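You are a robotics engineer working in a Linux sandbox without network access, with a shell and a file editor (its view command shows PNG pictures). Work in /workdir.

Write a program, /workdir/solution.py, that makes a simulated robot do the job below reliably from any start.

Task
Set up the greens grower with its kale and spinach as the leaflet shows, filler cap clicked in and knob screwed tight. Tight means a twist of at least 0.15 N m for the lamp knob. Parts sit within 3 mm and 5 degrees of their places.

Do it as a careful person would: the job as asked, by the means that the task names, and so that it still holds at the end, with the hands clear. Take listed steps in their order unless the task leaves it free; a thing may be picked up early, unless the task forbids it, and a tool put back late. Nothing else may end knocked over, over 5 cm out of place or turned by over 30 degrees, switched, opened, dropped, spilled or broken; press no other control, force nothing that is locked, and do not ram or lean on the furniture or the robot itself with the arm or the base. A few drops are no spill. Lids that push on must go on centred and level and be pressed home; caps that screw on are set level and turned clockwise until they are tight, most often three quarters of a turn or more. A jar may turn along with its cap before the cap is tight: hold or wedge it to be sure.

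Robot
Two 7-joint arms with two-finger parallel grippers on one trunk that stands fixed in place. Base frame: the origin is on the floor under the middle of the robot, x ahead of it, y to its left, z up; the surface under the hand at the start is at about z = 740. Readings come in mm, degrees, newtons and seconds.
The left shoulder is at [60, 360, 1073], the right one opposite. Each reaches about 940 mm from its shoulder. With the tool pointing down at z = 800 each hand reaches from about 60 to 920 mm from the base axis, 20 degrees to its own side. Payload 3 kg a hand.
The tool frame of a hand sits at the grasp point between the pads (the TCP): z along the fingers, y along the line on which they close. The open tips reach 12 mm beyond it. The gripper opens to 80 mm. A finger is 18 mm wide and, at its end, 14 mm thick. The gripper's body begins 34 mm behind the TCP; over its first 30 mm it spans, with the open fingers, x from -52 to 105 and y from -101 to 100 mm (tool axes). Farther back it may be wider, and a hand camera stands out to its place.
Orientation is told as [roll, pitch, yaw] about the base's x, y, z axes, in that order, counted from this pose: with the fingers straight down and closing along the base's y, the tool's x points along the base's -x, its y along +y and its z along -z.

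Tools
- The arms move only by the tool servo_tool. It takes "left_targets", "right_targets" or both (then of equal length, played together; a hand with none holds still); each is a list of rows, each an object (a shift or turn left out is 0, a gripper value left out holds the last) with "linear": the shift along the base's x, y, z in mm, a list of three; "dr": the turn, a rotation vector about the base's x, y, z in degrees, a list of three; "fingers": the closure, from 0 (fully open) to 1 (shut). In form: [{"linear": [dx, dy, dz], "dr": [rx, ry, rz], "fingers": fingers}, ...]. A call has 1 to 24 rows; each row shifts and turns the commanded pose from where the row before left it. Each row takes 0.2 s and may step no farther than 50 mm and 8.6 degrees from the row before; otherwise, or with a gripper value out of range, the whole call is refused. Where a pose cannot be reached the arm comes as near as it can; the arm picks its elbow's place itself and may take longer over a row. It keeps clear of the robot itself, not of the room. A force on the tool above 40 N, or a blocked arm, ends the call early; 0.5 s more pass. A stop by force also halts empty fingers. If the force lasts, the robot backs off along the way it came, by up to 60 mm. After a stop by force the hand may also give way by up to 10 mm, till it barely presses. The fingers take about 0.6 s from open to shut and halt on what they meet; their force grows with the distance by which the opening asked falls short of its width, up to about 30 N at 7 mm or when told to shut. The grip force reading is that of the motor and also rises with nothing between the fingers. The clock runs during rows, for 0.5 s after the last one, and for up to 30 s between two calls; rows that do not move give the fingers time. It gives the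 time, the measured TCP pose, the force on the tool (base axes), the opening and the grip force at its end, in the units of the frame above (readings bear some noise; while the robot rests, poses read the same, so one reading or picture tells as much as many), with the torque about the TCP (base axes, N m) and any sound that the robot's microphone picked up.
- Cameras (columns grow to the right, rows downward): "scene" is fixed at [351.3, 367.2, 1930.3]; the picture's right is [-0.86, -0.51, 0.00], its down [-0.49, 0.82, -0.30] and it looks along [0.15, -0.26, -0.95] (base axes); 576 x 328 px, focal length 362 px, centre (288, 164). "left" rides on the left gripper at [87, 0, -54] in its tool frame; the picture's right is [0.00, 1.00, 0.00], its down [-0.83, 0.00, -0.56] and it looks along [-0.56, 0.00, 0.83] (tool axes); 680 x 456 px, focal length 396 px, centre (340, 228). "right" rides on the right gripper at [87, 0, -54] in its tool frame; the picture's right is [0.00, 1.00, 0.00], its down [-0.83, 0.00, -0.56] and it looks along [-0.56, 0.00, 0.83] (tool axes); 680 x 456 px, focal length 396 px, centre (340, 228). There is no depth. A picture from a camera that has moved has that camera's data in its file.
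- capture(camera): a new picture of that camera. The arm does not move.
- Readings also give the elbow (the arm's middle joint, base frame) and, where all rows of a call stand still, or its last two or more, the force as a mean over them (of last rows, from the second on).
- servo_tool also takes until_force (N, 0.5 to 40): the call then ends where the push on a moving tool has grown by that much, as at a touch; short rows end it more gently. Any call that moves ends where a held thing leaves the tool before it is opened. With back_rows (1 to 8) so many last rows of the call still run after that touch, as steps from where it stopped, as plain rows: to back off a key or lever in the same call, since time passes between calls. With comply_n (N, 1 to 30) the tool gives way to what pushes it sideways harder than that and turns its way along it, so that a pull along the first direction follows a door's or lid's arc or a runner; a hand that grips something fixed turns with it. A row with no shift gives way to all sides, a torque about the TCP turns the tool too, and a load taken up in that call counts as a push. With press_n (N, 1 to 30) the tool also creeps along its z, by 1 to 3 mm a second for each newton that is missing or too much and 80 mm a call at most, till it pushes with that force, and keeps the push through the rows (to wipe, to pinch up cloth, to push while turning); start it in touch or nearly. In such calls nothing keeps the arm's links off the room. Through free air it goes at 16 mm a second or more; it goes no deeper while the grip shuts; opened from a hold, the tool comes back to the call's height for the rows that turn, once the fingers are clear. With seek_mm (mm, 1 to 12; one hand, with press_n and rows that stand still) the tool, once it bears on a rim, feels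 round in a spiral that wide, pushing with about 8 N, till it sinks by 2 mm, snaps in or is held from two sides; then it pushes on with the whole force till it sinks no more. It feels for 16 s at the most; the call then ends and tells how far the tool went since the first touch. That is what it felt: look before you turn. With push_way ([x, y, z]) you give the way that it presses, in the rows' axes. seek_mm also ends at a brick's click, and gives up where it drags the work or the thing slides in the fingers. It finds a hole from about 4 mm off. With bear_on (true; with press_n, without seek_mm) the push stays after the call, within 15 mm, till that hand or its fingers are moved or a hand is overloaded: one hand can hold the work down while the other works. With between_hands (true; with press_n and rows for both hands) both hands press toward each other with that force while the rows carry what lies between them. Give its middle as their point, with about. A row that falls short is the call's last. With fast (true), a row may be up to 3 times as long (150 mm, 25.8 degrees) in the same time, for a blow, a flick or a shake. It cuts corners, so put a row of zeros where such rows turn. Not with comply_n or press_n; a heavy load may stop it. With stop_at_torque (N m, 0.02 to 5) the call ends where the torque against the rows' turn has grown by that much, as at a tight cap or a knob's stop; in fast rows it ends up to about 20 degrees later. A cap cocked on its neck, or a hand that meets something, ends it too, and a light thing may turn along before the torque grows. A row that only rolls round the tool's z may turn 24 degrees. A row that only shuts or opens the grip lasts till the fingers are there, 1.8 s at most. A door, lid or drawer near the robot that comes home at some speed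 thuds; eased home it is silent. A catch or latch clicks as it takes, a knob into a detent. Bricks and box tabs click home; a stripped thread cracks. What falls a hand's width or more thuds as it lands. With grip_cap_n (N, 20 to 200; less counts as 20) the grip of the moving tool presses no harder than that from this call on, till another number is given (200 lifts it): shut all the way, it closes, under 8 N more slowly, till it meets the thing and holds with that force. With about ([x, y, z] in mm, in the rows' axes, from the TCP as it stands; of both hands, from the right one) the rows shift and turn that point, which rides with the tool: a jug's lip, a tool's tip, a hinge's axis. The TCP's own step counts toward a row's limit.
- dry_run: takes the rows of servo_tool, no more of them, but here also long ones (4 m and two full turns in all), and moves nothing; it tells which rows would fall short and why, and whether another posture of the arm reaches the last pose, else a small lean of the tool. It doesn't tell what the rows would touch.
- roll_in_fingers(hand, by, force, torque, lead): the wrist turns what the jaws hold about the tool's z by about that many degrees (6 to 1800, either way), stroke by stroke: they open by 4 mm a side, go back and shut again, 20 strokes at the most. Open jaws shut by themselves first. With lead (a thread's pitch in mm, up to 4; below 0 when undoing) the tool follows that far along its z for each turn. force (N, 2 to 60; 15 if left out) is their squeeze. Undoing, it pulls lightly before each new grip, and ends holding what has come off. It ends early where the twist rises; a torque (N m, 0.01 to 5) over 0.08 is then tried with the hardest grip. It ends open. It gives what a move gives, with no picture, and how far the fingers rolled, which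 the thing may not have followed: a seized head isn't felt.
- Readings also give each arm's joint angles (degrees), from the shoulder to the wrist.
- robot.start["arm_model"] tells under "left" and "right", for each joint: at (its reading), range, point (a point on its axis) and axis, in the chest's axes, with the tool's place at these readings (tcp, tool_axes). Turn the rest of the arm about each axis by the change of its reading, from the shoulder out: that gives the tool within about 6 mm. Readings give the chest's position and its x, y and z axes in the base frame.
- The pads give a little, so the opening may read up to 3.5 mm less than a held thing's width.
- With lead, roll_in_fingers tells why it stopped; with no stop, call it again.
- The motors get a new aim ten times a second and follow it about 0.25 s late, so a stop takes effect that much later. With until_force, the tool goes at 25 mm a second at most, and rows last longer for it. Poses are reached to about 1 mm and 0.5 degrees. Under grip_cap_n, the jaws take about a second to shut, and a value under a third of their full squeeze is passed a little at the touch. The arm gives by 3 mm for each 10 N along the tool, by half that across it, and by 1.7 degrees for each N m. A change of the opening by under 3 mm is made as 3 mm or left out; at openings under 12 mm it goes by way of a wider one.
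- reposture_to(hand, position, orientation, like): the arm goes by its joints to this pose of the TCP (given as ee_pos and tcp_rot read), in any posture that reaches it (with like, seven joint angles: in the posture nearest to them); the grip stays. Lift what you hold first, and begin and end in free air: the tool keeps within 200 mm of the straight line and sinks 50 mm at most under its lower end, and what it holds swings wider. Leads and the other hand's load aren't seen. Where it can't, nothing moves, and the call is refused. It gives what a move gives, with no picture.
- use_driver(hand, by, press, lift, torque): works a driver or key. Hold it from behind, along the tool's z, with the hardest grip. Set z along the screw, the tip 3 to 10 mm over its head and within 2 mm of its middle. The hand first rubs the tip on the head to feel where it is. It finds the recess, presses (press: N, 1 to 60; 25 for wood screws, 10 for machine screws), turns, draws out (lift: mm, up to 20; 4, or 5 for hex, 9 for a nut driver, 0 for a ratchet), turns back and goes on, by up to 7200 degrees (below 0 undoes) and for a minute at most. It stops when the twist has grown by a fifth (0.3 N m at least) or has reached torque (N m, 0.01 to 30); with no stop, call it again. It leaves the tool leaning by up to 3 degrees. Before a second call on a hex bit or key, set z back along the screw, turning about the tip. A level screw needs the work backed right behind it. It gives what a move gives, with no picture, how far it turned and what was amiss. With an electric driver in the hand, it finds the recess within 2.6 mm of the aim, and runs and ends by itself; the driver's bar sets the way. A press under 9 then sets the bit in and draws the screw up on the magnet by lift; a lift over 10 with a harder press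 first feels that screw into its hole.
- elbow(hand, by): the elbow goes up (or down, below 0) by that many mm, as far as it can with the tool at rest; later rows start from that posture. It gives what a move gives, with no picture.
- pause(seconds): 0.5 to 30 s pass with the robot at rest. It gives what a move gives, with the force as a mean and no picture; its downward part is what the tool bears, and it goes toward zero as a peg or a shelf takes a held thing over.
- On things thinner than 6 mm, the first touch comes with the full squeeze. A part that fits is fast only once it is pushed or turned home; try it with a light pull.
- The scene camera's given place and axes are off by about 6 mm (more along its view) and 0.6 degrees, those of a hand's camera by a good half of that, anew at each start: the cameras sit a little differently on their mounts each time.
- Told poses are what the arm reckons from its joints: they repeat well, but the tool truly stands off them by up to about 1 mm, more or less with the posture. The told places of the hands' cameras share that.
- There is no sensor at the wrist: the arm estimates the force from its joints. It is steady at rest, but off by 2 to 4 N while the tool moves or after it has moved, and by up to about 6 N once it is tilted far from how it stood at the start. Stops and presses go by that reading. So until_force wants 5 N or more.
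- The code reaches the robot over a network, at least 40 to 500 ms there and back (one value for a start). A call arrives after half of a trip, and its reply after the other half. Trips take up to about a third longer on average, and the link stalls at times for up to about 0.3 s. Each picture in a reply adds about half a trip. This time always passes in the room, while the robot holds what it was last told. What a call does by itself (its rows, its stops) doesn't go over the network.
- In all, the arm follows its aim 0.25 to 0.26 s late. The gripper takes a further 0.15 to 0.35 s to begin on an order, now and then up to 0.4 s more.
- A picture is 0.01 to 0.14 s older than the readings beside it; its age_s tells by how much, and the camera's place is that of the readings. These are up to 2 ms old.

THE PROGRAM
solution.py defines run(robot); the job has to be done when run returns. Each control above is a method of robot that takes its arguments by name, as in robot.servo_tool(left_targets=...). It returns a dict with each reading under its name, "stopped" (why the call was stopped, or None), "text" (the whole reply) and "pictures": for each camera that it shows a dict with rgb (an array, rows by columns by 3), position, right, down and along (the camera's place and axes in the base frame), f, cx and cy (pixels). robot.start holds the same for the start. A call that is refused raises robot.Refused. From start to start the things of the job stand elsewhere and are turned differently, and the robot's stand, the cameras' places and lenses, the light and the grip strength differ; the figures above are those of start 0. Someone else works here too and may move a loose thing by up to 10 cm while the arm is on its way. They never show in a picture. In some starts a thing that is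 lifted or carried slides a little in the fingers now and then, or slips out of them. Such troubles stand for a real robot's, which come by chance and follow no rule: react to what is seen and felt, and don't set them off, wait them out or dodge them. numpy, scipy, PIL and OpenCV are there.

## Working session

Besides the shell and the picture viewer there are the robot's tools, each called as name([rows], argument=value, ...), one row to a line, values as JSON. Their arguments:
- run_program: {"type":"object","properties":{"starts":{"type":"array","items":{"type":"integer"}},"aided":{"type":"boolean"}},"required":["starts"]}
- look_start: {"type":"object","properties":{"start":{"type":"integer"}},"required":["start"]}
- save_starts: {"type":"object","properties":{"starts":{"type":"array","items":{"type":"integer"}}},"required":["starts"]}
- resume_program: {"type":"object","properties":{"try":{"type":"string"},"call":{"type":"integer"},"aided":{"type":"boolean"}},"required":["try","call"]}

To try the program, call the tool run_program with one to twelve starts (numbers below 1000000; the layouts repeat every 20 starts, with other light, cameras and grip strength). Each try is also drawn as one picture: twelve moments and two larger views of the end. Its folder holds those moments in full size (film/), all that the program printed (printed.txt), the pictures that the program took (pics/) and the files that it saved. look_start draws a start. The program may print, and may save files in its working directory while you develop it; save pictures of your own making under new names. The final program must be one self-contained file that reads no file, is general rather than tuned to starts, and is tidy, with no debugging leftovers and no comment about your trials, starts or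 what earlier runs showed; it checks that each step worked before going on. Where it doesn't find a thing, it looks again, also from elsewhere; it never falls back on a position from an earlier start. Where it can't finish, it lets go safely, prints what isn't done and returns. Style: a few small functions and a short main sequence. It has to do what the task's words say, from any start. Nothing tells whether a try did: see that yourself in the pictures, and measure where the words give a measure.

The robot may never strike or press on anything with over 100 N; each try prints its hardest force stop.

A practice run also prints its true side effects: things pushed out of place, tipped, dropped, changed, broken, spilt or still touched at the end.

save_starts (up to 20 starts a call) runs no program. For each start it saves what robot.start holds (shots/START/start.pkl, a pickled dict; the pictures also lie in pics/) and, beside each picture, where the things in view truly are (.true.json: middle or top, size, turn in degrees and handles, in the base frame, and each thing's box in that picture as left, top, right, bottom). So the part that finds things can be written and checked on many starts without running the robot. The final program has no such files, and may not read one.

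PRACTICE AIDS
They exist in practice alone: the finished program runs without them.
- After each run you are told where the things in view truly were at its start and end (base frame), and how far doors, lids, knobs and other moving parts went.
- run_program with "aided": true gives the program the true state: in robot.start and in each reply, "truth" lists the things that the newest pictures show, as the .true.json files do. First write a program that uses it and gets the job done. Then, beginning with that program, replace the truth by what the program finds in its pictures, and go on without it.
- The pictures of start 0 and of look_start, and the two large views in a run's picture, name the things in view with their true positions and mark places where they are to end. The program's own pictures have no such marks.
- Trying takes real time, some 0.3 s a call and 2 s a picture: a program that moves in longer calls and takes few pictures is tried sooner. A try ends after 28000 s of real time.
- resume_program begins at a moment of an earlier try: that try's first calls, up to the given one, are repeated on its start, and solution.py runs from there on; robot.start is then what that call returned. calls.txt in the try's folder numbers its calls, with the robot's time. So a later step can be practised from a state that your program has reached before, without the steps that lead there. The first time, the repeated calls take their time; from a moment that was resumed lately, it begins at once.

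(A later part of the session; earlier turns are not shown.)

```bash
cd /workdir; cat src/7_handling.py
```

```text
# ---------------------------------------------------------------- taking and putting down

@dataclass
class Grip:
    top: tuple            # where the tool's centre goes when it comes from above, in the part's frame
    side: float = None    # the height on its axis at which it is taken when it lies
    yaws: tuple = (0,)    # 0 closes along the part's y
    force: float = 200
    stands: tuple = (0, 14, 27)     # leans from which it rights itself when let go


GRIPS = {
    TANK: Grip((0, -58, 58)), DECK: Grip((0, -34, 14), yaws=(0, 180)), LAMP: Grip((0, 0, 25.5), yaws=(0, 180)),
    PUMP: Grip((0, 0, 35), 22, yaws=(90,)), POST: Grip((0, 0, 152), 128), BASKET: Grip((0, 0, 57), 42, stands=(0,)),
    PLUG: Grip((0, 0, 49), 41, force=20, stands=(0,)), DOME: Grip((0, 0, 16), 20, force=20),
    GAUGE: Grip((0, 0, 70), 64), CAP: Grip((0, 0, 21.5), 17), KNOB: Grip((0, 0, 17), 14)}
SLACK = 10     # how much wider than a part the fingers open


@dataclass
class Plan:
    cost: float = np.inf
    thing: Thing = None
    start: np.ndarray = None     # the thing's pose, turned to suit the grasp
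    grasp: np.ndarray = None     # the tool in the thing's frame
    goal: np.ndarray = None      # the thing's pose at the end
    short: float = 0             # how far above the goal the fingers have to let go
    rough: bool = False          # whether the thing may turn as the fingers shut


def alike(shape, T, round_turns=36):
    """The poses that look the same as T."""
    return [T @ pose(yaw=a) for a in np.arange(0, 360, 360 / (shape.turns or round_turns))]


def width_at(shape, grasp):
    """How wide the shape is between the fingers."""
    x, y, z = apply(inv(grasp), shape.skin).T
    return 2 * abs(y[(abs(x) < 8) & (abs(y) < 40) & (abs(z) < 10)]).max(initial=0)


def underside(thing):
    """The heading, in the thing's own frame, of the side on which it lies."""
    under = heading(-thing.pose[2, :3])
    return round(under / 90) * 90 if thing.shape.turns else under


def grasps_from_above(thing):
    grip = GRIPS[thing.shape]
    return [(shifted(pose(*grip.top, yaw=yaw, pitch=lean), UP * rise) @ DOWN, 3 * abs(lean))
            for lean, rise in ((0, 0), (14, 1.5), (-14, 1.5), (26, 2.5), (-26, 2.5)) for yaw in grip.yaws]


def grasps_from_the_side(thing):
    """Grasps with the fingers closing level across a thing that doesn't stand upright."""
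    shape, slope = thing.shape, tilt(thing.pose)
    side = pose(z=GRIPS[shape].side if slope < 125 else shape.middle[2], yaw=underside(thing))
    return [(shifted(side @ pose(pitch=-lean), thing.pose[2, :3] * rise) @ pose(yaw=yaw) @ DOWN,
             abs(lean - slope / 2) + 0.4 * rise ** (2 if shape.turns else 3))
            for lean in slope - np.array([54, 45, 34, 24, 12, 0, -20])
            for rise in (2.5, 5, 7.5, 10, 12.5) for yaw in (0, 180)]


def rough_grasps(thing):
    """Grasps from every side, which squeeze the thing square but serve to carry it clear."""
    middle = apply(thing.pose, thing.shape.solids[0].middle)
    for yaw, lean in itertools.product(range(0, 360, 15), ((0, 0), (0, 25), (0, -25), (15, 0), (-15, 0))):
        tool = pose(*middle, *lean, yaw) @ DOWN
        width = width_at(thing.shape, inv(thing.pose) @ tool)
        for rise in (3, 8, 14, 21):
            grasp = inv(thing.pose) @ shifted(tool, UP * rise)
            held = width_at(thing.shape, grasp)
            if held < 60 and (thing.shape.turns or held > 0.97 * width):
                yield grasp, 3 * held + 2 * rise + length(lean)


def ways_to_hold(thing, rough):
    """The thing's like poses, and grasps in its frame with how awkward they are, the best first."""
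    shape, starts = thing.shape, alike(thing.shape, thing.pose)
    if rough:
        starts, grasps = [thing.pose], rough_grasps(thing)
    elif thing.lying and GRIPS[shape].side:
        starts, grasps = [T for T in starts if length(T[2] - thing.pose[2]) < 0.15], grasps_from_the_side(thing)
    else:
        grasps = grasps_from_above(thing)
    grasps = [(grasp, awkward) for grasp, awkward in grasps
              if shape.distance(apply(grasp, HAND_SKIN)).min() > 4 and width_at(shape, grasp) > 9]
    return starts, sorted(grasps, key=lambda pair: pair[1])


def plan(hand, thing, goals, shorts=(0,), level=False, rough=False):
    """The handiest way to take the thing to one of the goals; with level, only with the tool along its axis."""
    best = Plan()
    starts, grasps = ways_to_hold(thing, rough)
    for grasp, awkward in grasps:
        if awkward >= best.cost or level and grasp[2, 2] > -0.99:
            break
        gap = width_at(thing.shape, grasp) + SLACK
        take = awkward + hand.costs([T @ grasp for T in starts], gap, [thing])
        for short in shorts:
            if take.min() + short < best.cost:
                put = short + hand.costs([shifted(T, UP * short) @ grasp for T in goals], gap, [thing],
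                                         Thing(thing.shape, inv(grasp)))
                if take.min() + put.min() < best.cost:
                    best = Plan(take.min() + put.min(), thing, starts[take.argmin()], grasp,
                                goals[put.argmin()], short, rough)
    return best


def see_part(hand, thing):
    """Measures a loose thing from close by; one that isn't there is struck off."""
    view, wobble = hand.look(), 0.2 if tilt(thing.pose) < 3 else 2
    fit([thing], [view], (4, 4, 0.6, wobble, wobble, 4), hand.scene.things, reaches=(12, 8, 5, 3, 2))
    if thing.support < max(0.45, 0.65 - colour_share(thing, [view], others=hand.scene.things) / 2):
        if thing.shape is not TANK:
            hand.scene.strike_off(thing)
        raise Mishap(f"the {thing.shape.name} is not where it was")
    before, thing.pose = thing.pose, right_way_round(thing, [view])
    if thing.pose is not before:
        raise Mishap(f"the {thing.shape.name} lies another way round")
    if thing.shape is PLUG:
        before, thing.greenness = thing.greenness, greenness(thing, [view]) + thing.greenness / 4
        if before * thing.greenness < 0:
            raise Mishap("the plug is of the other kind")


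def release(hand, rise=40):
    hand.open(hand.width + SLACK)
    hand.lift(rise, step=15)


def seize(hand, thing, grasp, rough=False):
    """Comes down on the thing, looking at it on the way, and shuts the fingers on it."""
    over = shifted(thing.pose @ grasp, UP * 60)
    hand.travel(over)
    hand.width = width_at(thing.shape, grasp)
    hand.open(hand.width + SLACK)
    hand.go(over)
    see_part(hand, thing)
    goal = thing.pose @ grasp
    hand.go(shifted(goal, UP * 30))
    if hand.move(goal, step=6, until_force=8):
        if hand.pose[2, 3] > goal[2, 3] + 4:
            raise Mishap(f"the fingers touched something above the {thing.shape.name}")
        hand.lift(2)
    hand.shut(GRIPS[thing.shape].force)
    if not (8 if rough else max(hand.width - 5, 1.5)) < hand.gap < hand.width + 2.5:
        release(hand)
        raise Mishap(f"the fingers missed the {thing.shape.name}")
    hand.width = hand.gap


def pick(hand, way):
    thing = way.thing
    thing.pose = way.start
    seize(hand, thing, way.grasp, way.rough)
    held = inv(hand.pose) @ thing.pose
    held[1, 3] -= apply(held, way.grasp[:3, 3])[1]
    hand.scene.strike_off(thing)
    hand.load, hand.source = Thing(thing.shape, held, greenness=thing.greenness), thing.pose
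    hand.lift(30, step=12)


def see_load(hand, views):
    """Measures how the load sits in the fingers, in which it may have slid or turned."""
    shape, tool, best = hand.load.shape, hand.pose, (0.35, hand.pose @ hand.load.pose)
    droop = 2 if shape in (DECK, LAMP) else 0.5
    slips = [(slid, 0) for slid in (0, 3, 7, 11, 15)] + list(itertools.product((0, 6, 12), (-8, 8, -18, 18)))
    for slid, turned in slips:
        load = Thing(shape, shifted(tool @ pose(pitch=turned) @ hand.load.pose, -UP * slid))
        deep = 2.5 if slid or turned else 0.3 * len(views) ** 2
        doubt = (2.5, 1, deep, droop, 5, 1) if turned else (1.5, 1, deep, droop, 0.5 * len(views), 0.7)
        fit([load], views, doubt, hand.scene.grower, reaches=(12, 8, 5, 3.5), axes=tool[:3, :3])
        rating = load.support - 0.1 * bool(slid or turned) - 0.1 * bool(turned)
        if rating > best[0]:
            best = rating, load.pose
            note("SLID?", shape.name, slid, turned, round(rating, 2)) if slid or turned else 0
        if best[0] > 0.8:
            break
    hand.load.pose = inv(tool) @ best[1]
    return Thing(shape, best[1])


def tool_for(hand, goal):
    """The tool pose that puts the load at the goal."""
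    return goal @ inv(hand.load.pose)


def put_down(hand, goal):
    hand.travel(tool_for(hand, goal))
    if tilt(hand.load.pose) > 150:
        see_load(hand, [hand.look()])
    hand.go(shifted(tool_for(hand, goal), UP * 25))
    hand.move(shifted(tool_for(hand, goal), -UP), step=4, until_force=5)
    thing = Thing(hand.load.shape, goal, greenness=hand.load.greenness)
    hand.scene.loose.append(thing)
    release(hand)
    return thing


def free_spots(hand, thing, owner, room):
    """Roomy spots, away from the thing and the table's edge, that both this hand and the thing's owner reach."""
    away, inland = length(MAP - thing.middle[:2]), room_in(hand.scene.wood | hand.scene.mat | hand.scene.leaflet)
    handy = np.minimum(room, thing.shape.size / 2 + 90) + np.minimum(inland, 200) / 2
    handy -= abs(length(MAP - owner.shoulder[:2]) - 560) / 5 + away / 50
    handy[(room < 40) | (away < 50) | (abs(length(MAP - hand.shoulder[:2]) - 570) > 190)] = -np.inf
    for _ in range(6):
        if handy.max() > -np.inf:
            spot = MAP[np.unravel_index(handy.argmax(), handy.shape)]
            handy[length(MAP - spot) < 90] = -np.inf
            yield spot


def serves(purpose, thing, place):
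    """Whether the purpose, which plans for a thing, finds a way once the thing lies at that place."""
    before, thing.pose = thing.pose, place
    cost = purpose(thing).cost
    thing.pose = before
    return cost < 250


def ways_aside(hand, thing, owner, lean, rough):
    """Plans that lay the thing on the table at that lean, a lying one with its top towards its owner."""
    rest, room = resting(thing.shape, lean, underside(thing), TABLE), room_in(hand.scene.bare([thing]))
    for spot in free_spots(hand, thing, owner, room):
        yaws = heading(owner.shoulder[:2] - spot) + (np.arange(-60, 61, 20) if lean > 45 else np.arange(0, 360, 20))
        goals = [pose(*spot, yaw=yaw) @ rest for yaw in yaws]
        goals = [T for T in goals if room[cells(apply(T, thing.shape.skin))].min() > 12]
        while goals and (way := plan(hand, thing, goals, (0, 3), rough=rough)).cost < np.inf:
            yield way
            goals = [T for T in goals if length(turn_between(T, way.goal)) > 25]


def set_aside(thing, owner, purpose=None):
    """Stands the thing up on a free spot, or else lays it there; tells whether either hand could."""
    if thing.shape in (GAUGE, POST):
        leans = [max(thing.shape.leans)]
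    elif tilt(thing.pose) > 125:
        leans = [90, 105]
    else:
        leans = GRIPS[thing.shape].stands + (90,) * int(thing.lying)
    manners = [(lean, False) for lean in leans] + [(tilt(thing.pose) * thing.lying, True)]
    for hand, manner in itertools.product((owner, owner.other), manners):
        for way in ways_aside(hand, thing, owner, *manner):
            if not purpose or serves(purpose, thing, levelled(way.goal) if manner[0] < 45 else way.goal):
                note("aside", hand.side, thing.shape.name, round(tilt(thing.pose)), "to", manner, way.goal[:2, 3], bool(purpose))
                pick(hand, way)
                laid = put_down(hand, shifted(way.goal, UP * way.short))
                hand.scene.strike_off(laid)
                inspect(owner, laid)
                return True
    return False


def make_way(hand, thing, purpose):
    """Puts the thing where it serves the purpose; else moves it, or a neighbour that hems it in."""
    near = [t for t in hand.scene.loose if length(t.middle - thing.middle) < 60 + t.shape.size / 2]
    near.sort(key=lambda t: length(t.middle - thing.middle))
    return set_aside(thing, hand, purpose) or any(
        set_aside(t, hand if t.shape in KIT[hand.side] else hand.other) for t in near)
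```

```bash
cd /workdir; cat src/1_geometry.py src/2_parts.py src/4_scene.py
```

```text
"""Assembles the greens grower as its leaflet shows.

Poses are 4x4 matrices; lengths are in mm and angles in degrees.
"""
import contextlib
import copy
import functools
import itertools
import re
from collections import Counter
from dataclasses import dataclass, field

import cv2
import numpy as np
from scipy.spatial import ConvexHull
from scipy.spatial.transform import Rotation

TABLE, MAT = 740.0, 748.0
UP = np.array([0.0, 0.0, 1.0])
DOWN = np.diag([-1.0, 1.0, -1.0, 1.0])     # the tool with its fingers straight down


class Mishap(Exception):
    """A step did not work out."""


class Refusal(Mishap):
    """The arm cannot do what it was asked to."""


# ---------------------------------------------------------------- poses

def pose(x=0.0, y=0.0, z=0.0, roll=0.0, pitch=0.0, yaw=0.0):
    T = np.eye(4)
    T[:3, :3] = Rotation.from_euler("xyz", [roll, pitch, yaw], degrees=True).as_matrix()
    T[:3, 3] = x, y, z
    return T


def motion(step):
    """The pose of a shift and a rotation vector, six numbers in all."""
    T = np.eye(4)
    T[:3, :3] = Rotation.from_rotvec(step[3:], degrees=True).as_matrix()
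    T[:3, 3] = step[:3]
    return T


def inv(T):
    return np.linalg.inv(T)


def apply(T, points):
    return np.asarray(points, float) @ T[:3, :3].T + T[:3, 3]


def shifted(T, shift):
    T = T.copy()
    T[:3, 3] += shift
    return T


def levelled(T, z=None):
    return pose(*T[:2, 3], z or T[2, 3], yaw=heading(T[:3, 0]))


def turn_between(A, B):
    """The rotation vector, in base axes, that takes A to B."""
    return Rotation.from_matrix(B[:3, :3] @ A[:3, :3].T).as_rotvec(degrees=True)


def length(v):
    return np.linalg.norm(v, axis=-1)


def heading(v):
    return np.degrees(np.arctan2(v[1], v[0]))


def tilt_of(v):
    return np.degrees(np.arctan2(length(v[:2]), v[2]))


def tilt(T):
    return tilt_of(T[:3, 2])


# ---------------------------------------------------------------- shapes

class Solid:
    """A convex body."""

    def __init__(self, corners):
        self.corners = np.array(corners, float)
        self.middle = (self.corners.min(0) + self.corners.max(0)) / 2
        self.planes = np.unique(ConvexHull(self.corners).equations.round(5), axis=0)

    def distance(self, points):
        """How far points lie outside (at least); below zero inside."""
        return (points @ self.planes[:, :3].T + self.planes[:, 3]).max(-1)

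    def cuts(self, eye, points, grow, beyond=1.0):
        """Which lines of sight pass through the body, if it is grown by so much."""
        gap = -(self.planes[:, :3] @ eye + self.planes[:, 3] - grow)
        rate = (points - eye) @ self.planes[:, :3].T
        at = gap / np.where(abs(rate) < 1e-9, 1e-9, rate)
        enter = np.where(rate < 0, at, 0).max(1)
        return enter < np.minimum(np.where(rate >= 0, at, np.inf).min(1), beyond)

    def top(self, T, places):
        """The height of the posed body over these places on the table; 0 beside it."""
        planes = self.planes @ inv(T)
        rate = np.where(abs(planes[:, 2]) < 1e-6, 1e-6, planes[:, 2])
        at = -(places @ planes[:, :2].T + planes[:, 3]) / rate
        high = at[..., rate > 0].min(-1)
        return np.where(high >= at[..., rate < 0].max(-1), high, 0)

    def skin(self, step):
        """The corners, and points about that far apart on the surface."""
        points = grid_in(self.corners.min(0), self.corners.max(0), step)
        gaps = points @ self.planes[:, :3].T + self.planes[:, 3]
        depth = gaps.max(1, keepdims=True)
        points -= depth * self.planes[gaps.argmax(1), :3]
        return np.vstack([self.corners, points[(depth[:, 0] > -step) & (self.distance(points) < 0.01)]])


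def box(xs, ys, zs):
    return Solid(list(itertools.product(xs, ys, zs)))


def circle(r, z, x=0.0, y=0.0, sides=36):
    a = np.arange(sides) * 2 * np.pi / sides
    return np.c_[x + r * np.cos(a), y + r * np.sin(a), np.full(sides, z)]


def oblong(width, depth, z, x=0.0, y=0.0):
    return np.array([[x + a * width / 2, y + b * depth / 2, z]
                     for a, b in ((-1, -1), (1, -1), (1, 1), (-1, 1))])


def lathe(*profile):
    return Solid(np.vstack([circle(r, z) for r, z in profile]))


def grid_in(low, high, step):
    axes = [np.arange(a + (b - a) % step / 2, b + 1e-6, step) for a, b in zip(low, high)]
    return np.stack(np.meshgrid(*axes, indexing="ij"), -1).reshape(-1, len(axes))


BRIGHT, DARK, ANY = np.array([[0.5, 0.5, 0.7], [-0.58, -0.58, -0.58], [0, 0, 0]])


@dataclass(eq=False)
class Shape:
    """What a kind of part looks like, in its own frame, with z up as it is to stand."""
    name: str
    colour: str
    solids: list
    tones: list = ()                             # how the first solids' outlines stand out in RGB
    marks: list = field(default_factory=list)    # (level loop, tone of its inside)
    turns: int = 0                               # its symmetry about z; 0 if it is round
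    leans: tuple = (0,)                          # the tilts at which it is laid out
    props: float = 0                             # how high above its mat it is laid out
    rough: float = 0.4                           # how far it may differ from its solids
    bulk: list = None                            # the bodies that show its colour

    def __post_init__(self):
        self.bulk = self.bulk or self.solids
        self.corners = np.vstack([s.corners for s in self.solids])
        low, high = self.corners.min(0), self.corners.max(0)
        self.middle, self.size = (low + high) / 2, length(high - low)
        self.skin = np.vstack([s.skin(5) for s in self.solids] + [self.solids[0].corners.mean(0)])
        self.probes = np.vstack([0.8 * s.skin(self.size / 15) + 0.2 * s.corners.mean(0) for s in self.bulk])

    def distance(self, points):
        return np.min([s.distance(points) for s in self.solids], axis=0)


def ring(outer, inner, z):
    """A flat ring as a chain of small bodies."""
    rims = np.stack([circle(r, z + dz, sides=12) for r in (outer + .5, inner) for dz in (-3, 3)], 1)
    return [Solid(np.vstack([a, b])) for a, b in zip(rims, np.roll(rims, 1, 0))]


BASKET_HOLES = [(x, 18) for x in (-90, -30, 30, 90)]
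GAUGE_HOLE, FILLER_HOLE = (-80, -33), (80, -33)
HOLES = [(17.1, xy) for xy in BASKET_HOLES] + [(5.4, GAUGE_HOLE), (12.7, FILLER_HOLE)]
PUMP_FRAME, SOCKET = (0, -25), (0, 78)

TANK = Shape(
    "tank", "white", turns=1,
    solids=[box((-130, 130), (-60, 60), (0, 7)), box((-16, 16), (60, 94), (0, 62))]
    + [box((-130, 130), (56 * s, 60 * s), (0, 70)) for s in (-1, 1)]
    + [box((126 * s, 130 * s), (-60, 60), (0, 70)) for s in (-1, 1)],
    bulk=[box((-130, 130), (-60, 60), (50, 70)), box((-16, 16), (60, 94), (50, 62))],
    marks=[(oblong(260, 120, 70), BRIGHT), (oblong(252, 112, 70), -BRIGHT),
           (oblong(16.8, 16.8, 62, *SOCKET), DARK), (oblong(32, 32, 62, *SOCKET), BRIGHT)])
DECK = Shape(
    "deck", "green", turns=1, tones=[(-0.6, 0.75, -0.25)],
    solids=[box((-130, 130), (-60, 60), (-5, 0)), box((-125, 125), (-55, 55), (-12, -5)),
            box((-25, 25), (-40, -28), (0, 22))],
    bulk=[box((-130, 130), (-60, 60), (-5, 0))],
    marks=[(oblong(260, 120, 0), (-0.55, 0.83, 0))] + [(circle(r, 0, *xy), ANY) for r, xy in HOLES])
LAMP = Shape(
    "lamp", "white", turns=1, tones=[ANY] * 3,
    solids=[box((-15, 15), (-15, 15), (0, 24)), box((-12, 12), (-36, -15), (0, 12)),
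            box((-110, 110), (-90, -36), (1, 11))],
    marks=[(oblong(11.9, 11.9, 24), DARK)])
POST = Shape(
    "post", "white", turns=4, leans=(90,), props=7, tones=[ANY] * 3,
    solids=[box((-8, 8), (-8, 8), (0, 170)), box((-5.5, 5.5), (-5.5, 5.5), (170, 193)),
            lathe((3, 193), (3, 205))])
NOZZLE = lathe((4.2, 34), (4.2, 46))
PUMP = Shape(
    "pump", "blue", turns=2, tones=[(-0.8, -0.6, 0.1), DARK], bulk=[box((-22, 22), (-17, 17), (0, 34))],
    marks=[(circle(4.2, 46), ANY)],
    solids=[Solid([(a * x, b * y, z) for a in (-1, 1) for b in (-1, 1) for x, y, z in (
        (21.5, 14.8, 2), (19.7, 16.6, 2), (19.7, 14.8, 0), (21.5, 14.8, 32), (19.7, 16.6, 32), (19.7, 14.8, 34))]),
        NOZZLE])
BASKET = Shape(
    "basket", "dark", leans=(0, 78), tones=[DARK] * 3,
    solids=[lathe((12, 0), (13.1, 2), (16.4, 40)), lathe((21.8, 40), (21.8, 43)), lathe((17.8, 43), (17.8, 52))])
LEAVES = lathe((9, 54), (13, 60), (11, 65))
PLUG = Shape(
    "plug", "peat", leans=(0, 86), tones=[DARK], bulk=[lathe((9.3, 0), (12.2, 44))],
    solids=[lathe((9.3, 0), (12.6, 50)), LEAVES])
DOME = Shape(
    "dome", "ring", tones=[ANY], solids=[lathe((21.9, 0), (21.9, 29.8), (19, 36.1))],
    bulk=ring(22, 18.85, 3), marks=[(circle(22, 3), BRIGHT), (circle(18.85, 3), -BRIGHT)])
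GAUGE = Shape(
    "gauge", "red", leans=(0, 86), tones=[(0.4, -0.7, -0.6), (0.1, -0.3, 0.95)], bulk=[lathe((9, 56), (9, 72))],
    solids=[lathe((8.3, 56), (8.8, 56.5), (8.8, 71.5), (8.3, 72)), lathe((3.5, 0), (5, 3), (5, 56))],
    marks=[(circle(5, z + 0.7 * side), side * BRIGHT) for z in (17.4, 29.4, 41.4) for side in (-1, 1)])
CAP = Shape(
    "filler cap", "yellow", tones=[(0.5, 0.3, -0.8)] * 2,
    solids=[lathe((16.9, 7.3), (16.9, 18.8), (16, 19.7)), lathe((10, 0), (11.8, 7.3))])
KNOB = Shape("knob", "dark", tones=[DARK], solids=[lathe((14.5, 0), (14.5, 19.5))], rough=0.8)
# Small features that tell which way up a part is: their shape, their pose on it, and how obliquely they still show.
TELLTALES = {
    PUMP: (Shape("nozzle", "dark", [NOZZLE], [DARK], PUMP.marks), pose(), 100),
    CAP: (Shape("spigot", "yellow", [lathe((11, -1), (11, 0))], marks=[(circle(11, 0), ANY)]), pose(roll=180), 65),
    KNOB: (Shape("hole", "dark", [lathe((3.3, -1), (3.3, 0))], marks=[(circle(3.3, 0), DARK)]), pose(roll=180), 65)}


@dataclass(eq=False)
class Thing:
    shape: Shape
    pose: np.ndarray
    support: float = 0.0     # the share of its edges that the pictures bore out
    edges: int = 0           # how many points of its edges were in view
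    greenness: float = 0.0   # of a plug's leaves: above zero for spinach, below for kale
    seat: object = None      # where it is fitted

    @property
    def middle(self):
        return apply(self.pose, self.shape.middle)

    @property
    def bottom(self):
        return apply(self.pose, self.shape.corners)[:, 2].min()

    @property
    def top(self):
        return apply(self.pose, self.shape.corners)[:, 2].max()

    @property
    def lying(self):
        return tilt(self.pose) > 45


def bodies_of(things):
    return [(thing.pose, solid) for thing in things for solid in thing.shape.solids]


# ---------------------------------------------------------------- what is where

MAP_LOW, MAP_CELLS, MAP_CELL = np.array([100.0, -800.0]), np.array([500, 850]), 2.0
MAP = MAP_LOW + MAP_CELL * np.moveaxis(np.indices(MAP_CELLS), 0, -1)


def disc(radius):
    return cv2.getStructuringElement(cv2.MORPH_ELLIPSE, (int(radius / MAP_CELL) * 2 + 1,) * 2)


def cells(points):
    """The map's cells under these points."""
    index = np.clip(np.round((points[..., :2] - MAP_LOW) / MAP_CELL).astype(int), 0, MAP_CELLS - 1)
    return index[..., 0], index[..., 1]


def heights(things):
    """A map of the tops of these things."""
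    top = np.zeros(MAP_CELLS, np.float32)
    for thing in things:
        for solid in thing.shape.solids:
            patch = tuple(slice(c.min(), c.max() + 1) for c in cells(apply(thing.pose, solid.corners)))
            top[patch] = np.maximum(top[patch], solid.top(thing.pose, MAP[patch]))
    return top


def tidy(mask, fill, keep):
    """The mask with small gaps filled and small patches left out."""
    mask = cv2.morphologyEx(mask.astype(np.uint8), cv2.MORPH_CLOSE, disc(fill))
    return cv2.morphologyEx(mask, cv2.MORPH_OPEN, disc(keep)) > 0


def room_in(mask):
    """How far each cell of the mask is from its border."""
    return MAP_CELL * cv2.distanceTransform(mask.astype(np.uint8), cv2.DIST_L2, 5)


class Scene:
    def __init__(self):
        self.loose, self.grower = [], []
        self.wood, self.mat, self.white, self.leaflet = np.zeros((4, *MAP_CELLS), bool)
        self.ground = np.full(MAP_CELLS, TABLE, np.float32)
        self.highest = TABLE + 90     # up to where something may stand
        self.least = 0.36             # the rating from which a lost part counts as found

    @property
    def things(self):
        return self.loose + self.grower

    @property
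    def top(self):
        return max([self.highest] + [t.top for t in self.things])

    def fitted(self, shape):
        return next((t for t in self.grower if t.shape is shape), None)

    @property
    def base(self):
        """The part by which the grower is best seen."""
        return self.fitted(DECK) or self.fitted(TANK)

    def chart(self, views):
        """Adds to the maps of the table, the mats and the leaflet, which leans away from the robot."""
        def shown(colour, z):
            return np.max([from_above(v, colour, MAP_LOW, MAP_CELLS, z, MAP_CELL)[0] for v in views], 0) > 0.6

        self.wood |= tidy(shown("wood", TABLE) | (heights(self.things) > 0), 16, 4)
        self.mat |= tidy(shown("mat", MAT), 44, 30)
        self.white |= shown("white", TABLE)
        taken = cv2.dilate(heights(self.things), disc(12)) > 0
        self.leaflet = tidy(self.white & ~self.wood & ~self.mat & ~taken, 12, 44)
        slope = TABLE + np.minimum(300, 30 + 4 * MAP_CELL * np.cumsum(self.leaflet, axis=0))
        self.ground = np.select([self.leaflet, self.mat], [slope, MAT], TABLE).astype(np.float32)

    def past_leaflet(self, views):
        """The views with the leaflet, whose pictures look like parts, blotted out."""
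        mask = cv2.dilate(self.leaflet.astype(np.float32), disc(6))
        return [v.only(1 - cv2.warpPerspective(mask, v.warp(MAP_LOW, TABLE, MAP_CELL), v.clear.shape[::-1]))
                for v in views]

    def around_mats(self, margin):
        """The corners of the mats' surroundings, which reach farther towards the robot."""
        low, high = np.percentile(MAP[self.mat if self.mat.any() else self.wood], (0.5, 99.5), axis=0)
        return low - margin - [80, 0], high + margin

    def on_table(self, zone):
        low, high = self.around_mats(170)
        return np.maximum(zone[0], low), np.minimum(zone[1], high), zone[2]

    def floor(self):
        """The height below which no part can lie: the ground, and the fitted deck but for its holes."""
        deck = self.fitted(DECK)
        if not deck:
            return self.ground
        holes = [length(MAP - apply(deck.pose, [*xy, 0])[:2]) < r for r, xy in HOLES]
        return np.maximum(self.ground, heights([deck]) * ~np.any(holes, axis=0))

    def obstacles(self, but=()):
        return np.maximum(self.ground, heights([t for t in self.things if t not in but]))

    def bare(self, but=()):
        """Where the table itself is free."""
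        low, high = self.around_mats(120)
        return self.wood & (self.obstacles(but) <= TABLE) & ((MAP > low) & (MAP < high)).all(-1)

    def strike_off(self, thing):
        (self.loose if thing in self.loose else self.grower).remove(thing)

    def shift_grower(self, change):
        for thing in self.grower:
            thing.pose = change @ thing.pose
```

```bash
cd /workdir; cat src/3_vision.py
```

```text
# ---------------------------------------------------------------- pictures

WOOD = np.array([190.0, 165.0, 130.0])


def fingers(gap):
    """The two fingers in the tool frame."""
    tip = ((9, 0, 12), (9, 14, 12), (10, 0, -8), (10, 16, -8))
    shank = ((10, 2, -8), (10, 16, -8), (14, 14, -34), (14, 42, -34))
    return [Solid([(a * x, side * (gap / 2 + y), z) for a in (-1, 1) for x, y, z in part])
            for side in (-1, 1) for part in (tip, shank)]


def camera_pose(picture):
    axes = np.array([picture["right"], picture["down"], picture["along"]], float).T
    return motion([*picture["position"], *Rotation.from_matrix(axes).as_rotvec(degrees=True)])


def wood_in(rgb):
    """A list with the table's colour in the picture; it is empty if little of the table shows."""
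    r, g, b = some = rgb[::4, ::4].reshape(-1, 3).T
    wood = (r > g) & (g > 1.12 * b) & (r > 100)
    return [np.median(some[:, wood], axis=1)] if wood.mean() > 0.05 else []


class View:
    """A picture of a hand's camera.

    All views of a camera share its correction, mount, and the colours of the table that it saw, woods.
    """

    def __init__(self, picture, mount, woods, tool, gap):
        self.rgb, self.told = picture["rgb"].astype(np.float32), camera_pose(picture)
        self.f, self.centre = picture["f"], np.array([picture["cx"], picture["cy"]]) - 0.5
        self.mount, self.woods, self.colours = mount, woods, {}
        woods += wood_in(self.rgb)
        self.screens = [(tool, finger) for finger in fingers(gap)]
        self.clear = self.beside(self.screens, 22)

    @property
    def camera(self):
        return self.told @ motion(self.mount)

    def project(self, points):
        local = apply(inv(self.camera), points)
        return local[..., :2] / np.maximum(local[..., 2:], 1) * self.f + self.centre

    def frames(self, pixels, margin=4):
        return ((pixels > margin) & (pixels < np.array(self.rgb.shape[1::-1]) - 1 - margin)).all(-1)

    def shows(self, point):
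        pixel = self.project(point)
        return self.frames(pixel, 20) and self.clear[int(pixel[1]), int(pixel[0])] > 0

    def sample(self, image, pixels, kind=cv2.INTER_LINEAR):
        pixels = pixels.astype(np.float32)
        return cv2.remap(image, pixels[..., 0], pixels[..., 1], kind, borderMode=cv2.BORDER_REPLICATE)

    def beside(self, bodies, margin):
        """1 where the picture shows none of the posed bodies."""
        covered = np.zeros(self.rgb.shape[:2], np.uint8)
        for T, body in bodies:
            outline = self.project(apply(T, body.corners)).astype(np.int32)
            cv2.fillConvexPoly(covered, cv2.convexHull(outline), 1)
        return 1 - cv2.dilate(covered, np.ones((2 * margin + 1,) * 2, np.uint8)).astype(np.float32)

    def warp(self, low, z, cell):
        """The homography from a map of the level z, which begins at low, to the picture."""
        lens = np.array([[self.f, 0, self.centre[0]], [0, self.f, self.centre[1]], [0, 0, 1]])
        return lens @ inv(self.camera)[:3] @ np.array([[0, cell, low[0]], [cell, 0, low[1]], [0, 0, z], [0, 0, 1]])

    def only(self, mask):
        """The view with all else blotted out."""
        view = copy.copy(self)
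        view.clear = self.clear * mask
        return view

    def colour(self, name):
        """How much each pixel has that colour, from 0 to 1."""
        if not self.colours:
            for key, shares in classify(self.rgb, np.median(self.woods or [WOOD], axis=0)).items():
                self.colours[key] = np.round(255 * shares).astype(np.uint8)
        return self.colours[name] / np.float32(255)


def ramp(value, zero, one):
    return np.clip((value - zero) / (one - zero), 0, 1)


def classify(rgb, usual_wood):
    """Maps of the parts' colours, with the wooden table as the reference for light and cast."""
    gain = WOOD / usual_wood * usual_wood[1] / (wood_in(rgb) or [usual_wood])[0][1]
    r, g, b = cv2.split(np.log(cv2.GaussianBlur(rgb, (0, 0), 0.7) * gain.astype(np.float32) + 8))
    warm, cool, light = r - g, b - g, np.maximum(np.maximum(r, g), b) - np.log(198.0).item()
    disc = cv2.getStructuringElement(cv2.MORPH_ELLIPSE, (9, 9))
    peat = ramp(warm + cool, -0.04, 0.03) * ramp(warm, 0.02, 0.09) * ramp(cool, 0.16, 0.08) * ramp(light, -0.25, -0.42)
    blue = np.maximum(ramp(b - r + np.clip(light + 0.3, 0, 0.25), 0.6, 0.8),
                      ramp(warm + cool, 0.03, 0.08) * ramp(cool, 0.05, 0.1) * ramp(warm, 0.12, 0.05))
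    return {
        "white": ramp(b - r, -0.26, -0.16) * ramp(b - r, 0.3, 0.18) * ramp(abs(warm + cool), 0.3, 0.2)
        * ramp(light, -0.9, -0.7),
        "wood": ramp(b - r, -0.2, -0.28) * ramp(cool, -0.5, -0.4) * ramp(abs(warm - 0.15), 0.15, 0.1)
        * ramp(light, -0.5, -0.35),
        "mat": ramp(b - r, 0.15, 0.25) * (1 - blue),
        "green": ramp(warm, -0.05, -0.15) * ramp(cool, -0.05, -0.15),
        "leaf": ramp(warm, -0.05, -0.15) * ramp(cool, -0.28, -0.42),
        "purple": ramp(warm, 0.15, 0.3) * ramp(cool, 0.05, 0.2),
        "blue": blue,
        "yellow": ramp(cool, -0.55, -0.8) * ramp(warm, -0.1, 0.0),
        "red": ramp(warm, 0.6, 0.85) * ramp(b - r, -0.45, -0.65),
        "soil": ramp(warm, 0.08, 0.18) * ramp(light, -2.1, -1.8),
        "peat": peat,
        "dark": ramp(light, -0.52, -0.75) * ramp(b - r, 0.27, 0.14) * (1 - peat),
        "ring": ramp(cv2.morphologyEx(b, cv2.MORPH_TOPHAT, disc), 0.04, 0.14) * ramp(light, -0.7, -0.4)
        * ramp(b - r, -0.3, -0.2),
    }


# ---------------------------------------------------------------- measuring a part by its edges

def spread(loop, view):
    """Points along a closed loop, a few pixels apart, and their outward normals in the picture."""
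    pixels = view.project(loop)
    sides = np.roll(pixels, -1, 0) - pixels
    ends = np.cumsum(length(sides))
    count = int(np.clip(ends[-1] / 3, 8, 120))
    at = (np.arange(count) + 0.5) * ends[-1] / count
    side = np.searchsorted(ends, at)
    left = ((ends[side] - at) / length(sides[side]))[:, None]
    sense = np.sign(cv2.contourArea(pixels.astype(np.float32), True))
    normals = sides[side, ::-1] * [sense, -sense] / length(sides[side])[:, None]
    return loop[side] * left + np.roll(loop, -1, 0)[side] * (1 - left), normals


def visible_edges(thing, view, others):
    """The thing's edges that nothing hides: points, normals in the picture and tones."""
    shape, eye = thing.shape, view.camera[:3, 3]
    own_eye, own = apply(inv(thing.pose), eye), inv(thing.pose)
    loops = [(apply(thing.pose, loop), tone, None) for loop, tone in shape.marks
             if (abs(own_eye[2]) > length(own_eye) / 5 if shape is DOME else own_eye[2] > loop[0, 2])]
    for solid, tone in zip(shape.solids, shape.tones):
        corners = apply(thing.pose, solid.corners)
        hull = cv2.convexHull(view.project(corners).astype(np.float32), returnPoints=False)
        loops.append((corners[hull[:, 0]], tone, solid))
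    found = [np.zeros((0, 8))]
    for loop, tone, source in loops:
        points, normals = spread(loop, view)
        keep = view.frames(view.project(points))
        for solid in shape.solids if shape is not DOME else ():
            if solid is not source:
                grow, beyond = (-0.3, 1.0) if source is None else (0.7, np.inf)
                keep &= ~solid.cuts(own_eye, apply(own, points), grow, beyond)
        found.append(np.c_[points, normals, np.tile(tone, (len(points), 1))][keep])
    found = np.vstack(found)
    found = found[in_sight(found[:, :3], thing, view, others)]
    return found[:, :3], found[:, 3:5], found[:, 5:]


def hidden(points, eye, bodies, grow=0.5):
    """Which of the points the posed bodies hide from the eye."""
    points = np.atleast_2d(points)
    cuts = [body.cuts(apply(inv(T), eye), apply(inv(T), points), grow) for T, body in bodies]
    return np.any([np.zeros(len(points))] + cuts, axis=0)


def in_sight(points, thing, view, others):
    """Which points of the thing neither the hands nor the other things hide."""
    eye = view.camera[:3, 3]
    way = (thing.middle - eye) / length(thing.middle - eye)
    in_line = [o for o in others if o is not thing and o.shape is not DOME
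               and length(np.cross(o.middle - eye, way)) < (thing.shape.size + o.shape.size) / 2]
    return ~(hidden(points, eye, view.screens, 2.5) | hidden(points, eye, bodies_of(in_line)))


def edge_offsets(view, pixels, normals, tones, reach):
    """How many pixels farther out each edge really lies; NaN where there is none."""
    steps = np.arange(-reach - 1.5, reach + 1.6, 0.5)
    line = pixels[:, None] + normals[:, None] * steps[:, None]
    across = (normals[:, ::-1] * [1, -1])[:, None]
    profile = sum(view.sample(view.rgb, line + k * across, cv2.INTER_CUBIC) for k in (-1, 0, 1)) / 3
    change = profile[:, :-2] - profile[:, 2:]
    fall = np.where(tones.any(1)[:, None], (change * tones[:, None]).sum(-1), length(change) / 2)
    before, here, after, steps = fall[:, :-2], fall[:, 1:-1], fall[:, 2:], steps[2:-2]
    merit = np.where((here >= before) & (here > after) & (here > 6), here, 0) * np.exp(-(steps / reach) ** 2)
    best = np.arange(len(merit)), merit.argmax(1)
    bend = np.minimum(before[best] - 2 * here[best] + after[best], -1e-6)
    return np.where(merit[best] > 0, steps[best[1]] + (before[best] - after[best]) / bend / 4, np.nan)


def edge_equations(thing, view, others, reach):
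    """The edges' offsets and how they change with a motion of the thing and of the camera."""
    points, normals, tones = visible_edges(thing, view, others)
    if not len(points):
        return np.zeros(0), np.zeros((0, 6)), np.zeros((0, 6))
    offsets = edge_offsets(view, view.project(points), normals, tones, reach)
    camera = view.camera
    local = apply(inv(camera), points)
    slope = np.c_[normals, -(normals * local[:, :2]).sum(1) / local[:, 2]] * view.f / local[:, 2:]
    world = slope @ camera[:3, :3].T
    return (offsets, np.c_[world, np.radians(np.cross(points - thing.middle, world))],
            -np.c_[slope, np.radians(np.cross(local, slope))])


def robust_step(offsets, slopes, weights, drift, doubt, scale):
    """The least-squares step that heeds the prior and passes over stray edges."""
    good = ~np.isnan(offsets)
    offsets, slopes, step = offsets[good], slopes[good], np.zeros(len(doubt))
    for _ in range(5):
        weighted = slopes.T * weights[good] / (1 + ((offsets - slopes @ step) / scale) ** 2)
        step = np.linalg.solve(weighted @ slopes + np.diag(doubt ** -2), weighted @ offsets - drift / doubt ** 2)
    return step


def support(matched, slopes):
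    """The share of the edges that were matched; less if those across one of the thing's axes were not."""
    share = matched.sum() / max(len(matched), 15)
    across = (slopes / length(slopes)[:, None]) ** 2
    return min(share, 0.25 + ((matched @ across + 2 * share) / (across.sum(0) + 2)).min())


def fit(things, views, doubt, others=(), reaches=(6, 4, 2.5, 2), axes=np.eye(3), calibrate=False):
    """Moves the things till their edges lie on those in the pictures.

    doubt is how far each may be off along and about the given axes. With calibrate, the
    camera's mount is corrected as well.
    """
    count = len(things)
    doubt = np.r_[np.tile(np.array(doubt, float), count), ([5] * 3 + [0.5] * 3) * calibrate]
    drift = np.r_[np.zeros(6 * count), views[0].mount if calibrate else []]
    frame = np.kron(np.eye(2), axes)
    for reach in reaches:
        offsets, slopes, owner = [], [], []
        for (i, thing), view in itertools.product(enumerate(things), views):
            off, by_thing, by_camera = edge_equations(thing, view, others, reach)
            rows = np.zeros((len(off), 6 * count + 6))
            rows[:, 6 * i:6 * i + 6], rows[:, -6:] = by_thing @ frame, by_camera
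            offsets.append(off), slopes.append(rows[:, :len(doubt)]), owner.append(np.full(len(off), i))
        weights = np.concatenate([np.full(len(off), 12 / (len(off) + 20)) for off in offsets])
        offsets, slopes, owner = np.concatenate(offsets), np.vstack(slopes), np.concatenate(owner)
        step = robust_step(offsets, slopes, weights, drift, doubt, reach / 3)
        drift += step
        for i, thing in enumerate(things):
            middle, mine = thing.middle, owner == i
            by_shift = slopes[mine, 6 * i:6 * i + 3] @ axes.T @ thing.pose[:3, :3]
            allowed = np.maximum(1.2, thing.shape.rough * length(by_shift))
            thing.pose = shifted(motion(frame @ step[6 * i:6 * i + 6]) @ shifted(thing.pose, -middle), middle)
            thing.edges = mine.sum()
            thing.support = support(abs(offsets - slopes @ step)[mine] < allowed, by_shift)
        if calibrate:
            views[0].mount += step[-6:]


# ---------------------------------------------------------------- finding parts on the table

CELL = 3.0
LEVELS = TABLE + np.arange(3, 90, 6)
FALLEN_LEANS = (0, 25, 50, 78, 90, 115, 145, 180)


def from_above(view, colour, low, cells, z, cell=CELL):
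    """Where a patch of the level z shows that colour, and where it is in view at all."""
    return np.array([cv2.warpPerspective(image, view.warp(low, z, cell), (int(cells[1]), int(cells[0])),
                                         flags=cv2.INTER_LINEAR | cv2.WARP_INVERSE_MAP)
                     for image in (view.colour(colour) * view.clear, view.clear)])


def colour_level(views, colour, low, cells, z, cell=CELL):
    """The share of the views that show the colour, over a patch of the level z."""
    votes, seen = sum(from_above(view, colour, low, cells, z, cell) for view in views)
    return votes / (seen + 0.6)


def resting(shape, lean, under, floor):
    """The shape with its middle over the origin, leaning towards its own heading under."""
    T = pose(pitch=lean) @ pose(yaw=-under)
    T = shifted(T, -apply(T, shape.middle))
    return shifted(T, UP * (floor - apply(T, shape.corners)[:, 2].min()))


def resting_poses(shape, fallen):
    """The ways in which the shape may lie; a fallen one lies any way up."""
    leans = FALLEN_LEANS if fallen and shape.size < 150 else shape.leans
    for lean, floor in itertools.product(leans, [(TABLE + MAT) / 2] + [MAT + shape.props] * bool(shape.props)):
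        span = 360 if lean % 180 else 360 / (shape.turns or 360)
        for under in (0, 90) if shape is PUMP and lean % 180 else (0,):
            for yaw in np.arange(0, span, 4 if shape.size > 150 else 15):
                yield pose(yaw=yaw) @ resting(shape, lean, under, floor)


def stencil(shape, T, radius):
    """Cells in the posed shape and cells just beside it, as (level, x, y)."""
    heights = apply(T, np.vstack([s.corners for s in shape.bulk]))[:, 2]
    levels = np.flatnonzero((LEVELS >= heights.min()) & (LEVELS <= heights.max()))
    cells = np.random.default_rng(0).integers([levels[0], -radius, -radius],
                                              [levels[-1] + 1, radius + 1, radius + 1], (8000, 3))
    points = apply(inv(T), np.c_[cells[:, 1:] * CELL, LEVELS[cells[:, 0]]])
    distance = np.min([s.distance(points) for s in shape.bulk], axis=0)
    return [chosen[:120] + [0, radius, radius]
            for chosen in (cells[distance <= 0], cells[(distance > 4) & (distance < 9)])]


@functools.cache
def stencils(shape, radius, fallen):
    return [(T, stencil(shape, T, radius)) for T in resting_poses(shape, fallen)]


def guesses(shape, views, zone, tries, fallen):
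    """Rough poses at which the shape's colour fills it and stops at its sides.

    tries is the number of spots to be tried, and of poses at each.
    """
    radius = int(shape.size / 2 / CELL) + 3
    low, rise = np.array(zone[0], float), zone[2]
    nx, ny = size = ((zone[1] - low) / CELL).astype(int)
    volume = [colour_level(views, shape.colour, low - radius * CELL, size + 2 * radius, z + rise)
              for z in LEVELS]
    peaks = []
    for T, both in stencils(shape, radius, fallen):
        inside, beside = (sum(volume[k][i:i + nx, j:j + ny] for k, i, j in cells) / max(len(cells), 1)
                          for cells in both)
        score = inside - 0.7 * beside
        for i, j in np.argwhere((score > 0.2) & (score == cv2.dilate(score, np.ones((9, 9))))):
            peaks.append((score[i, j], shifted(T, [*low + CELL * np.array([i, j]), rise])))
    spots = []
    for _, T in sorted(peaks, key=lambda peak: -peak[0])[:3000]:
        new = Thing(shape, T)
        spot = next((spot for spot in spots if length(new.middle - spot[0].middle) < shape.size / 3), None)
        if spot is None and len(spots) < tries[0]:
            spots.append([new])
        elif spot and len(spot) < tries[1] and all(difference(new, old) > 35 for old in spot):
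            spot.append(new)
    return sum(spots, [])


def difference(a, b):
    """The angle between two things of one shape."""
    return length(turn_between(a.pose, b.pose)) if a.shape.turns else tilt(inv(a.pose) @ b.pose)


def colour_share(thing, views, colour=None, points=None, others=()):
    """How much of the thing, or of the given points on it, shows that colour."""
    if points is None:
        points = thing.shape.probes if thing.shape is not DOME else circle(20.4, 3)
    points, shown, seen = apply(thing.pose, points), 0.0, 0.0
    for view in views:
        pixels = view.project(points)[None]
        clear = view.sample(view.clear, pixels) * view.frames(pixels) * in_sight(points, thing, view, others)
        shown += (view.sample(view.colour(colour or thing.shape.colour), pixels) * clear).sum()
        seen += clear.sum()
    return shown / max(seen, len(points) * min(len(views), 6) / 4)


def overlap(a, b):
    """How deep a reaches into b."""
    if length(a.middle - b.middle) > (a.shape.size + b.shape.size) / 2:
        return -np.inf
    return -b.shape.distance(apply(inv(b.pose) @ a.pose, a.shape.skin)).min()


def centre(thing, views, others):
    """Finds where along its length, and which way round, a long thing fits best; returns the gain in merit."""
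    shape, before = thing.shape, merit(thing, views, others)
    along = np.eye(3)[np.ptp(shape.corners, axis=0).argmax()] * shape.size
    ends = [np.eye(4)] + [pose(z=205, roll=180)] * (shape is POST) + [pose(yaw=180)] * (shape in (TANK, DECK))
    tries = [Thing(shape, thing.pose @ end @ pose(*along * by)) for end in ends for by in np.linspace(-0.24, 0.24, 9)]
    for one in tries:
        fit([one], views, (6, 6, 2, 0.3, 0.3, 3), others, reaches=(8, 6, 4, 3, 2))
    best = max([thing] + tries, key=lambda one: merit(one, views, others))
    thing.pose, thing.support = best.pose, best.support
    return merit(thing, views, others) - before


def settle(thing, views, others, askew):
    """Measures a loose thing again, upright on the table or a mat if that is how it seems to stand."""
    if tilt(thing.pose) < askew and thing.bottom < MAT + 10:
        upright = Thing(thing.shape, levelled(thing.pose @ pose(*thing.shape.middle)) @ pose(*-thing.shape.middle))
        tries = [Thing(thing.shape, shifted(upright.pose, UP * (floor - upright.bottom))) for floor in (TABLE, MAT)]
        for one in tries:
            fit([one], views, (3, 3, 0.5, 0.05, 0.05, 3), [t for t in others if t is not thing], reaches=(6, 4, 3, 2))
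        best = max(tries, key=lambda one: one.support - abs(one.bottom - thing.bottom) / 200)
        thing.pose, thing.support = best.pose, best.support
    else:
        fit([thing], views, (3, 3, 2, 3, 3, 3), others, reaches=(3, 2))
    thing.greenness = greenness(thing, views)


def merit(thing, views, others=()):
    return thing.support * colour_share(thing, views, others=others)


def greenness(plug, views):
    if plug.shape is not PLUG:
        return 0
    leaves = grid_in((-10, -10, 54), (10, 10, 64), 3)
    return colour_share(plug, views, "leaf", leaves) - colour_share(plug, views, "purple", leaves)


def clash(a, b):
    """Whether two things would reach into each other; the deck has holes, and a dome fits over a plant."""
    shapes = {a.shape, b.shape}
    hollow = DECK in shapes or shapes in ({DOME, PLUG}, {DOME, BASKET}) and (a.seat or b.seat)
    return not hollow and max(overlap(a, b), overlap(b, a)) > 4


def right_way_round(thing, views):
    """Of the poses in which the thing's main body looks the same, the one that its small features bear out."""
    def evidence(T):
        shape, place, slant = TELLTALES[thing.shape]
        mark = Thing(shape, T @ place)
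        facing = [view for view in views
                  if tilt_of(apply(inv(mark.pose), view.camera[:3, 3])) < slant and view.shows(mark.middle)]
        if facing:
            fit([mark], facing, (0.7, 0.7, 0.7, 0.1, 0.1, 0.1), reaches=(4, 3, 2))
        return (mark.support if facing else 0.3) + 0.05 * (T is thing.pose)

    if thing.shape not in TELLTALES:
        return thing.pose
    z, rolls = thing.shape.solids[0].middle[2], (90, 180, 270) if thing.shape is PUMP else (180,)
    return max([thing.pose] + [thing.pose @ pose(z=z, roll=roll) @ pose(z=-z) for roll in rolls], key=evidence)


def candidates(shape, views, zone, known, tries, fallen):
    """Fitted guesses at where a thing of that shape lies in the zone, each with its rating."""
    large = shape.size > 150
    alike_in_colour = [t for t in known if t.shape.colour == shape.colour and t.top > TABLE + zone[2] + 10]
    views = [view.only(view.beside(bodies_of(alike_in_colour), 2)) for view in views]
    for guess in guesses(shape, views, zone, tries, fallen) if views else ():
        for wobble in (0.3 if large else 1, 15 if fallen else 8)[:1 + (fallen or not large)]:
            thing = Thing(shape, guess.pose)
            fit([thing], views, (8, 8, 4, wobble, wobble, max(10, wobble)), known,
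                reaches=(16, 12, 8, 6, 4, 3, 2) if large else (8, 6, 4, 3, 2))
            leafless = max(0, 0.2 - abs(greenness(thing, views))) * (shape is PLUG)
            yield merit(thing, views, known) - 0.04 * (wobble > 1) - leafless, thing


def best_of(rated, wanted, views, known, least):
    """The best candidates that don't get in each other's way, as many of each shape as are wanted."""
    found = []
    for rating, thing in sorted(rated, key=lambda pair: -pair[0]):
        room = sum(t.shape is thing.shape for t in found) < wanted[thing.shape]
        if rating > least - 0.15 and room and not any(clash(thing, t) for t in [*found, *known]):
            if thing.shape.size > 150 or thing.lying:
                rating += centre(thing, views, [*found, *known])
            if rating > least:
                found.append(thing)
    for thing in found:
        settle(thing, views, [*found, *known], 2.5 if thing.shape.size > 150 else 8)
    return found


def find(wanted, views, zone, known=(), least=0.3):
    """The things that lie in the zone as they are laid out; wanted gives the number of each shape.

    A zone is two corners on the table and how high above it the things may lie.
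    """
    rated = [pair for shape, count in wanted.items()
             for pair in candidates(shape, views, zone, known, (3 * count + 3, 2 * len(shape.leans)), False)]
    return best_of(rated, wanted, views, known, least)


def find_fallen(scene, wanted, views, zones, tries, least):
    """The things that lie any way up in the zones, and neither float nor sink into the table."""
    rated, top = [], cv2.dilate(scene.obstacles(), disc(4))
    ground, views = cv2.erode(scene.floor(), disc(10)), scene.past_leaflet(views)
    for shape, zone in itertools.product(wanted, zones):
        for rating, thing in candidates(shape, views, zone, scene.things, tries, True):
            skin = apply(thing.pose, shape.skin)
            sunk, afloat = (ground[cells(skin)] - skin[:, 2]).max(), (skin[:, 2] - top[cells(skin)]).min()
            rated.append((rating - 0.03 * max(0, sunk - 1.5) - 0.01 * max(0, afloat - 4), thing))
    found = best_of(rated, wanted, views, scene.things, least)
    for thing in found:
        thing.pose = right_way_round(thing, views)
    return found


def zone_around(point, reach, rise=0):
    return point[:2] - reach, point[:2] + reach, rise
```

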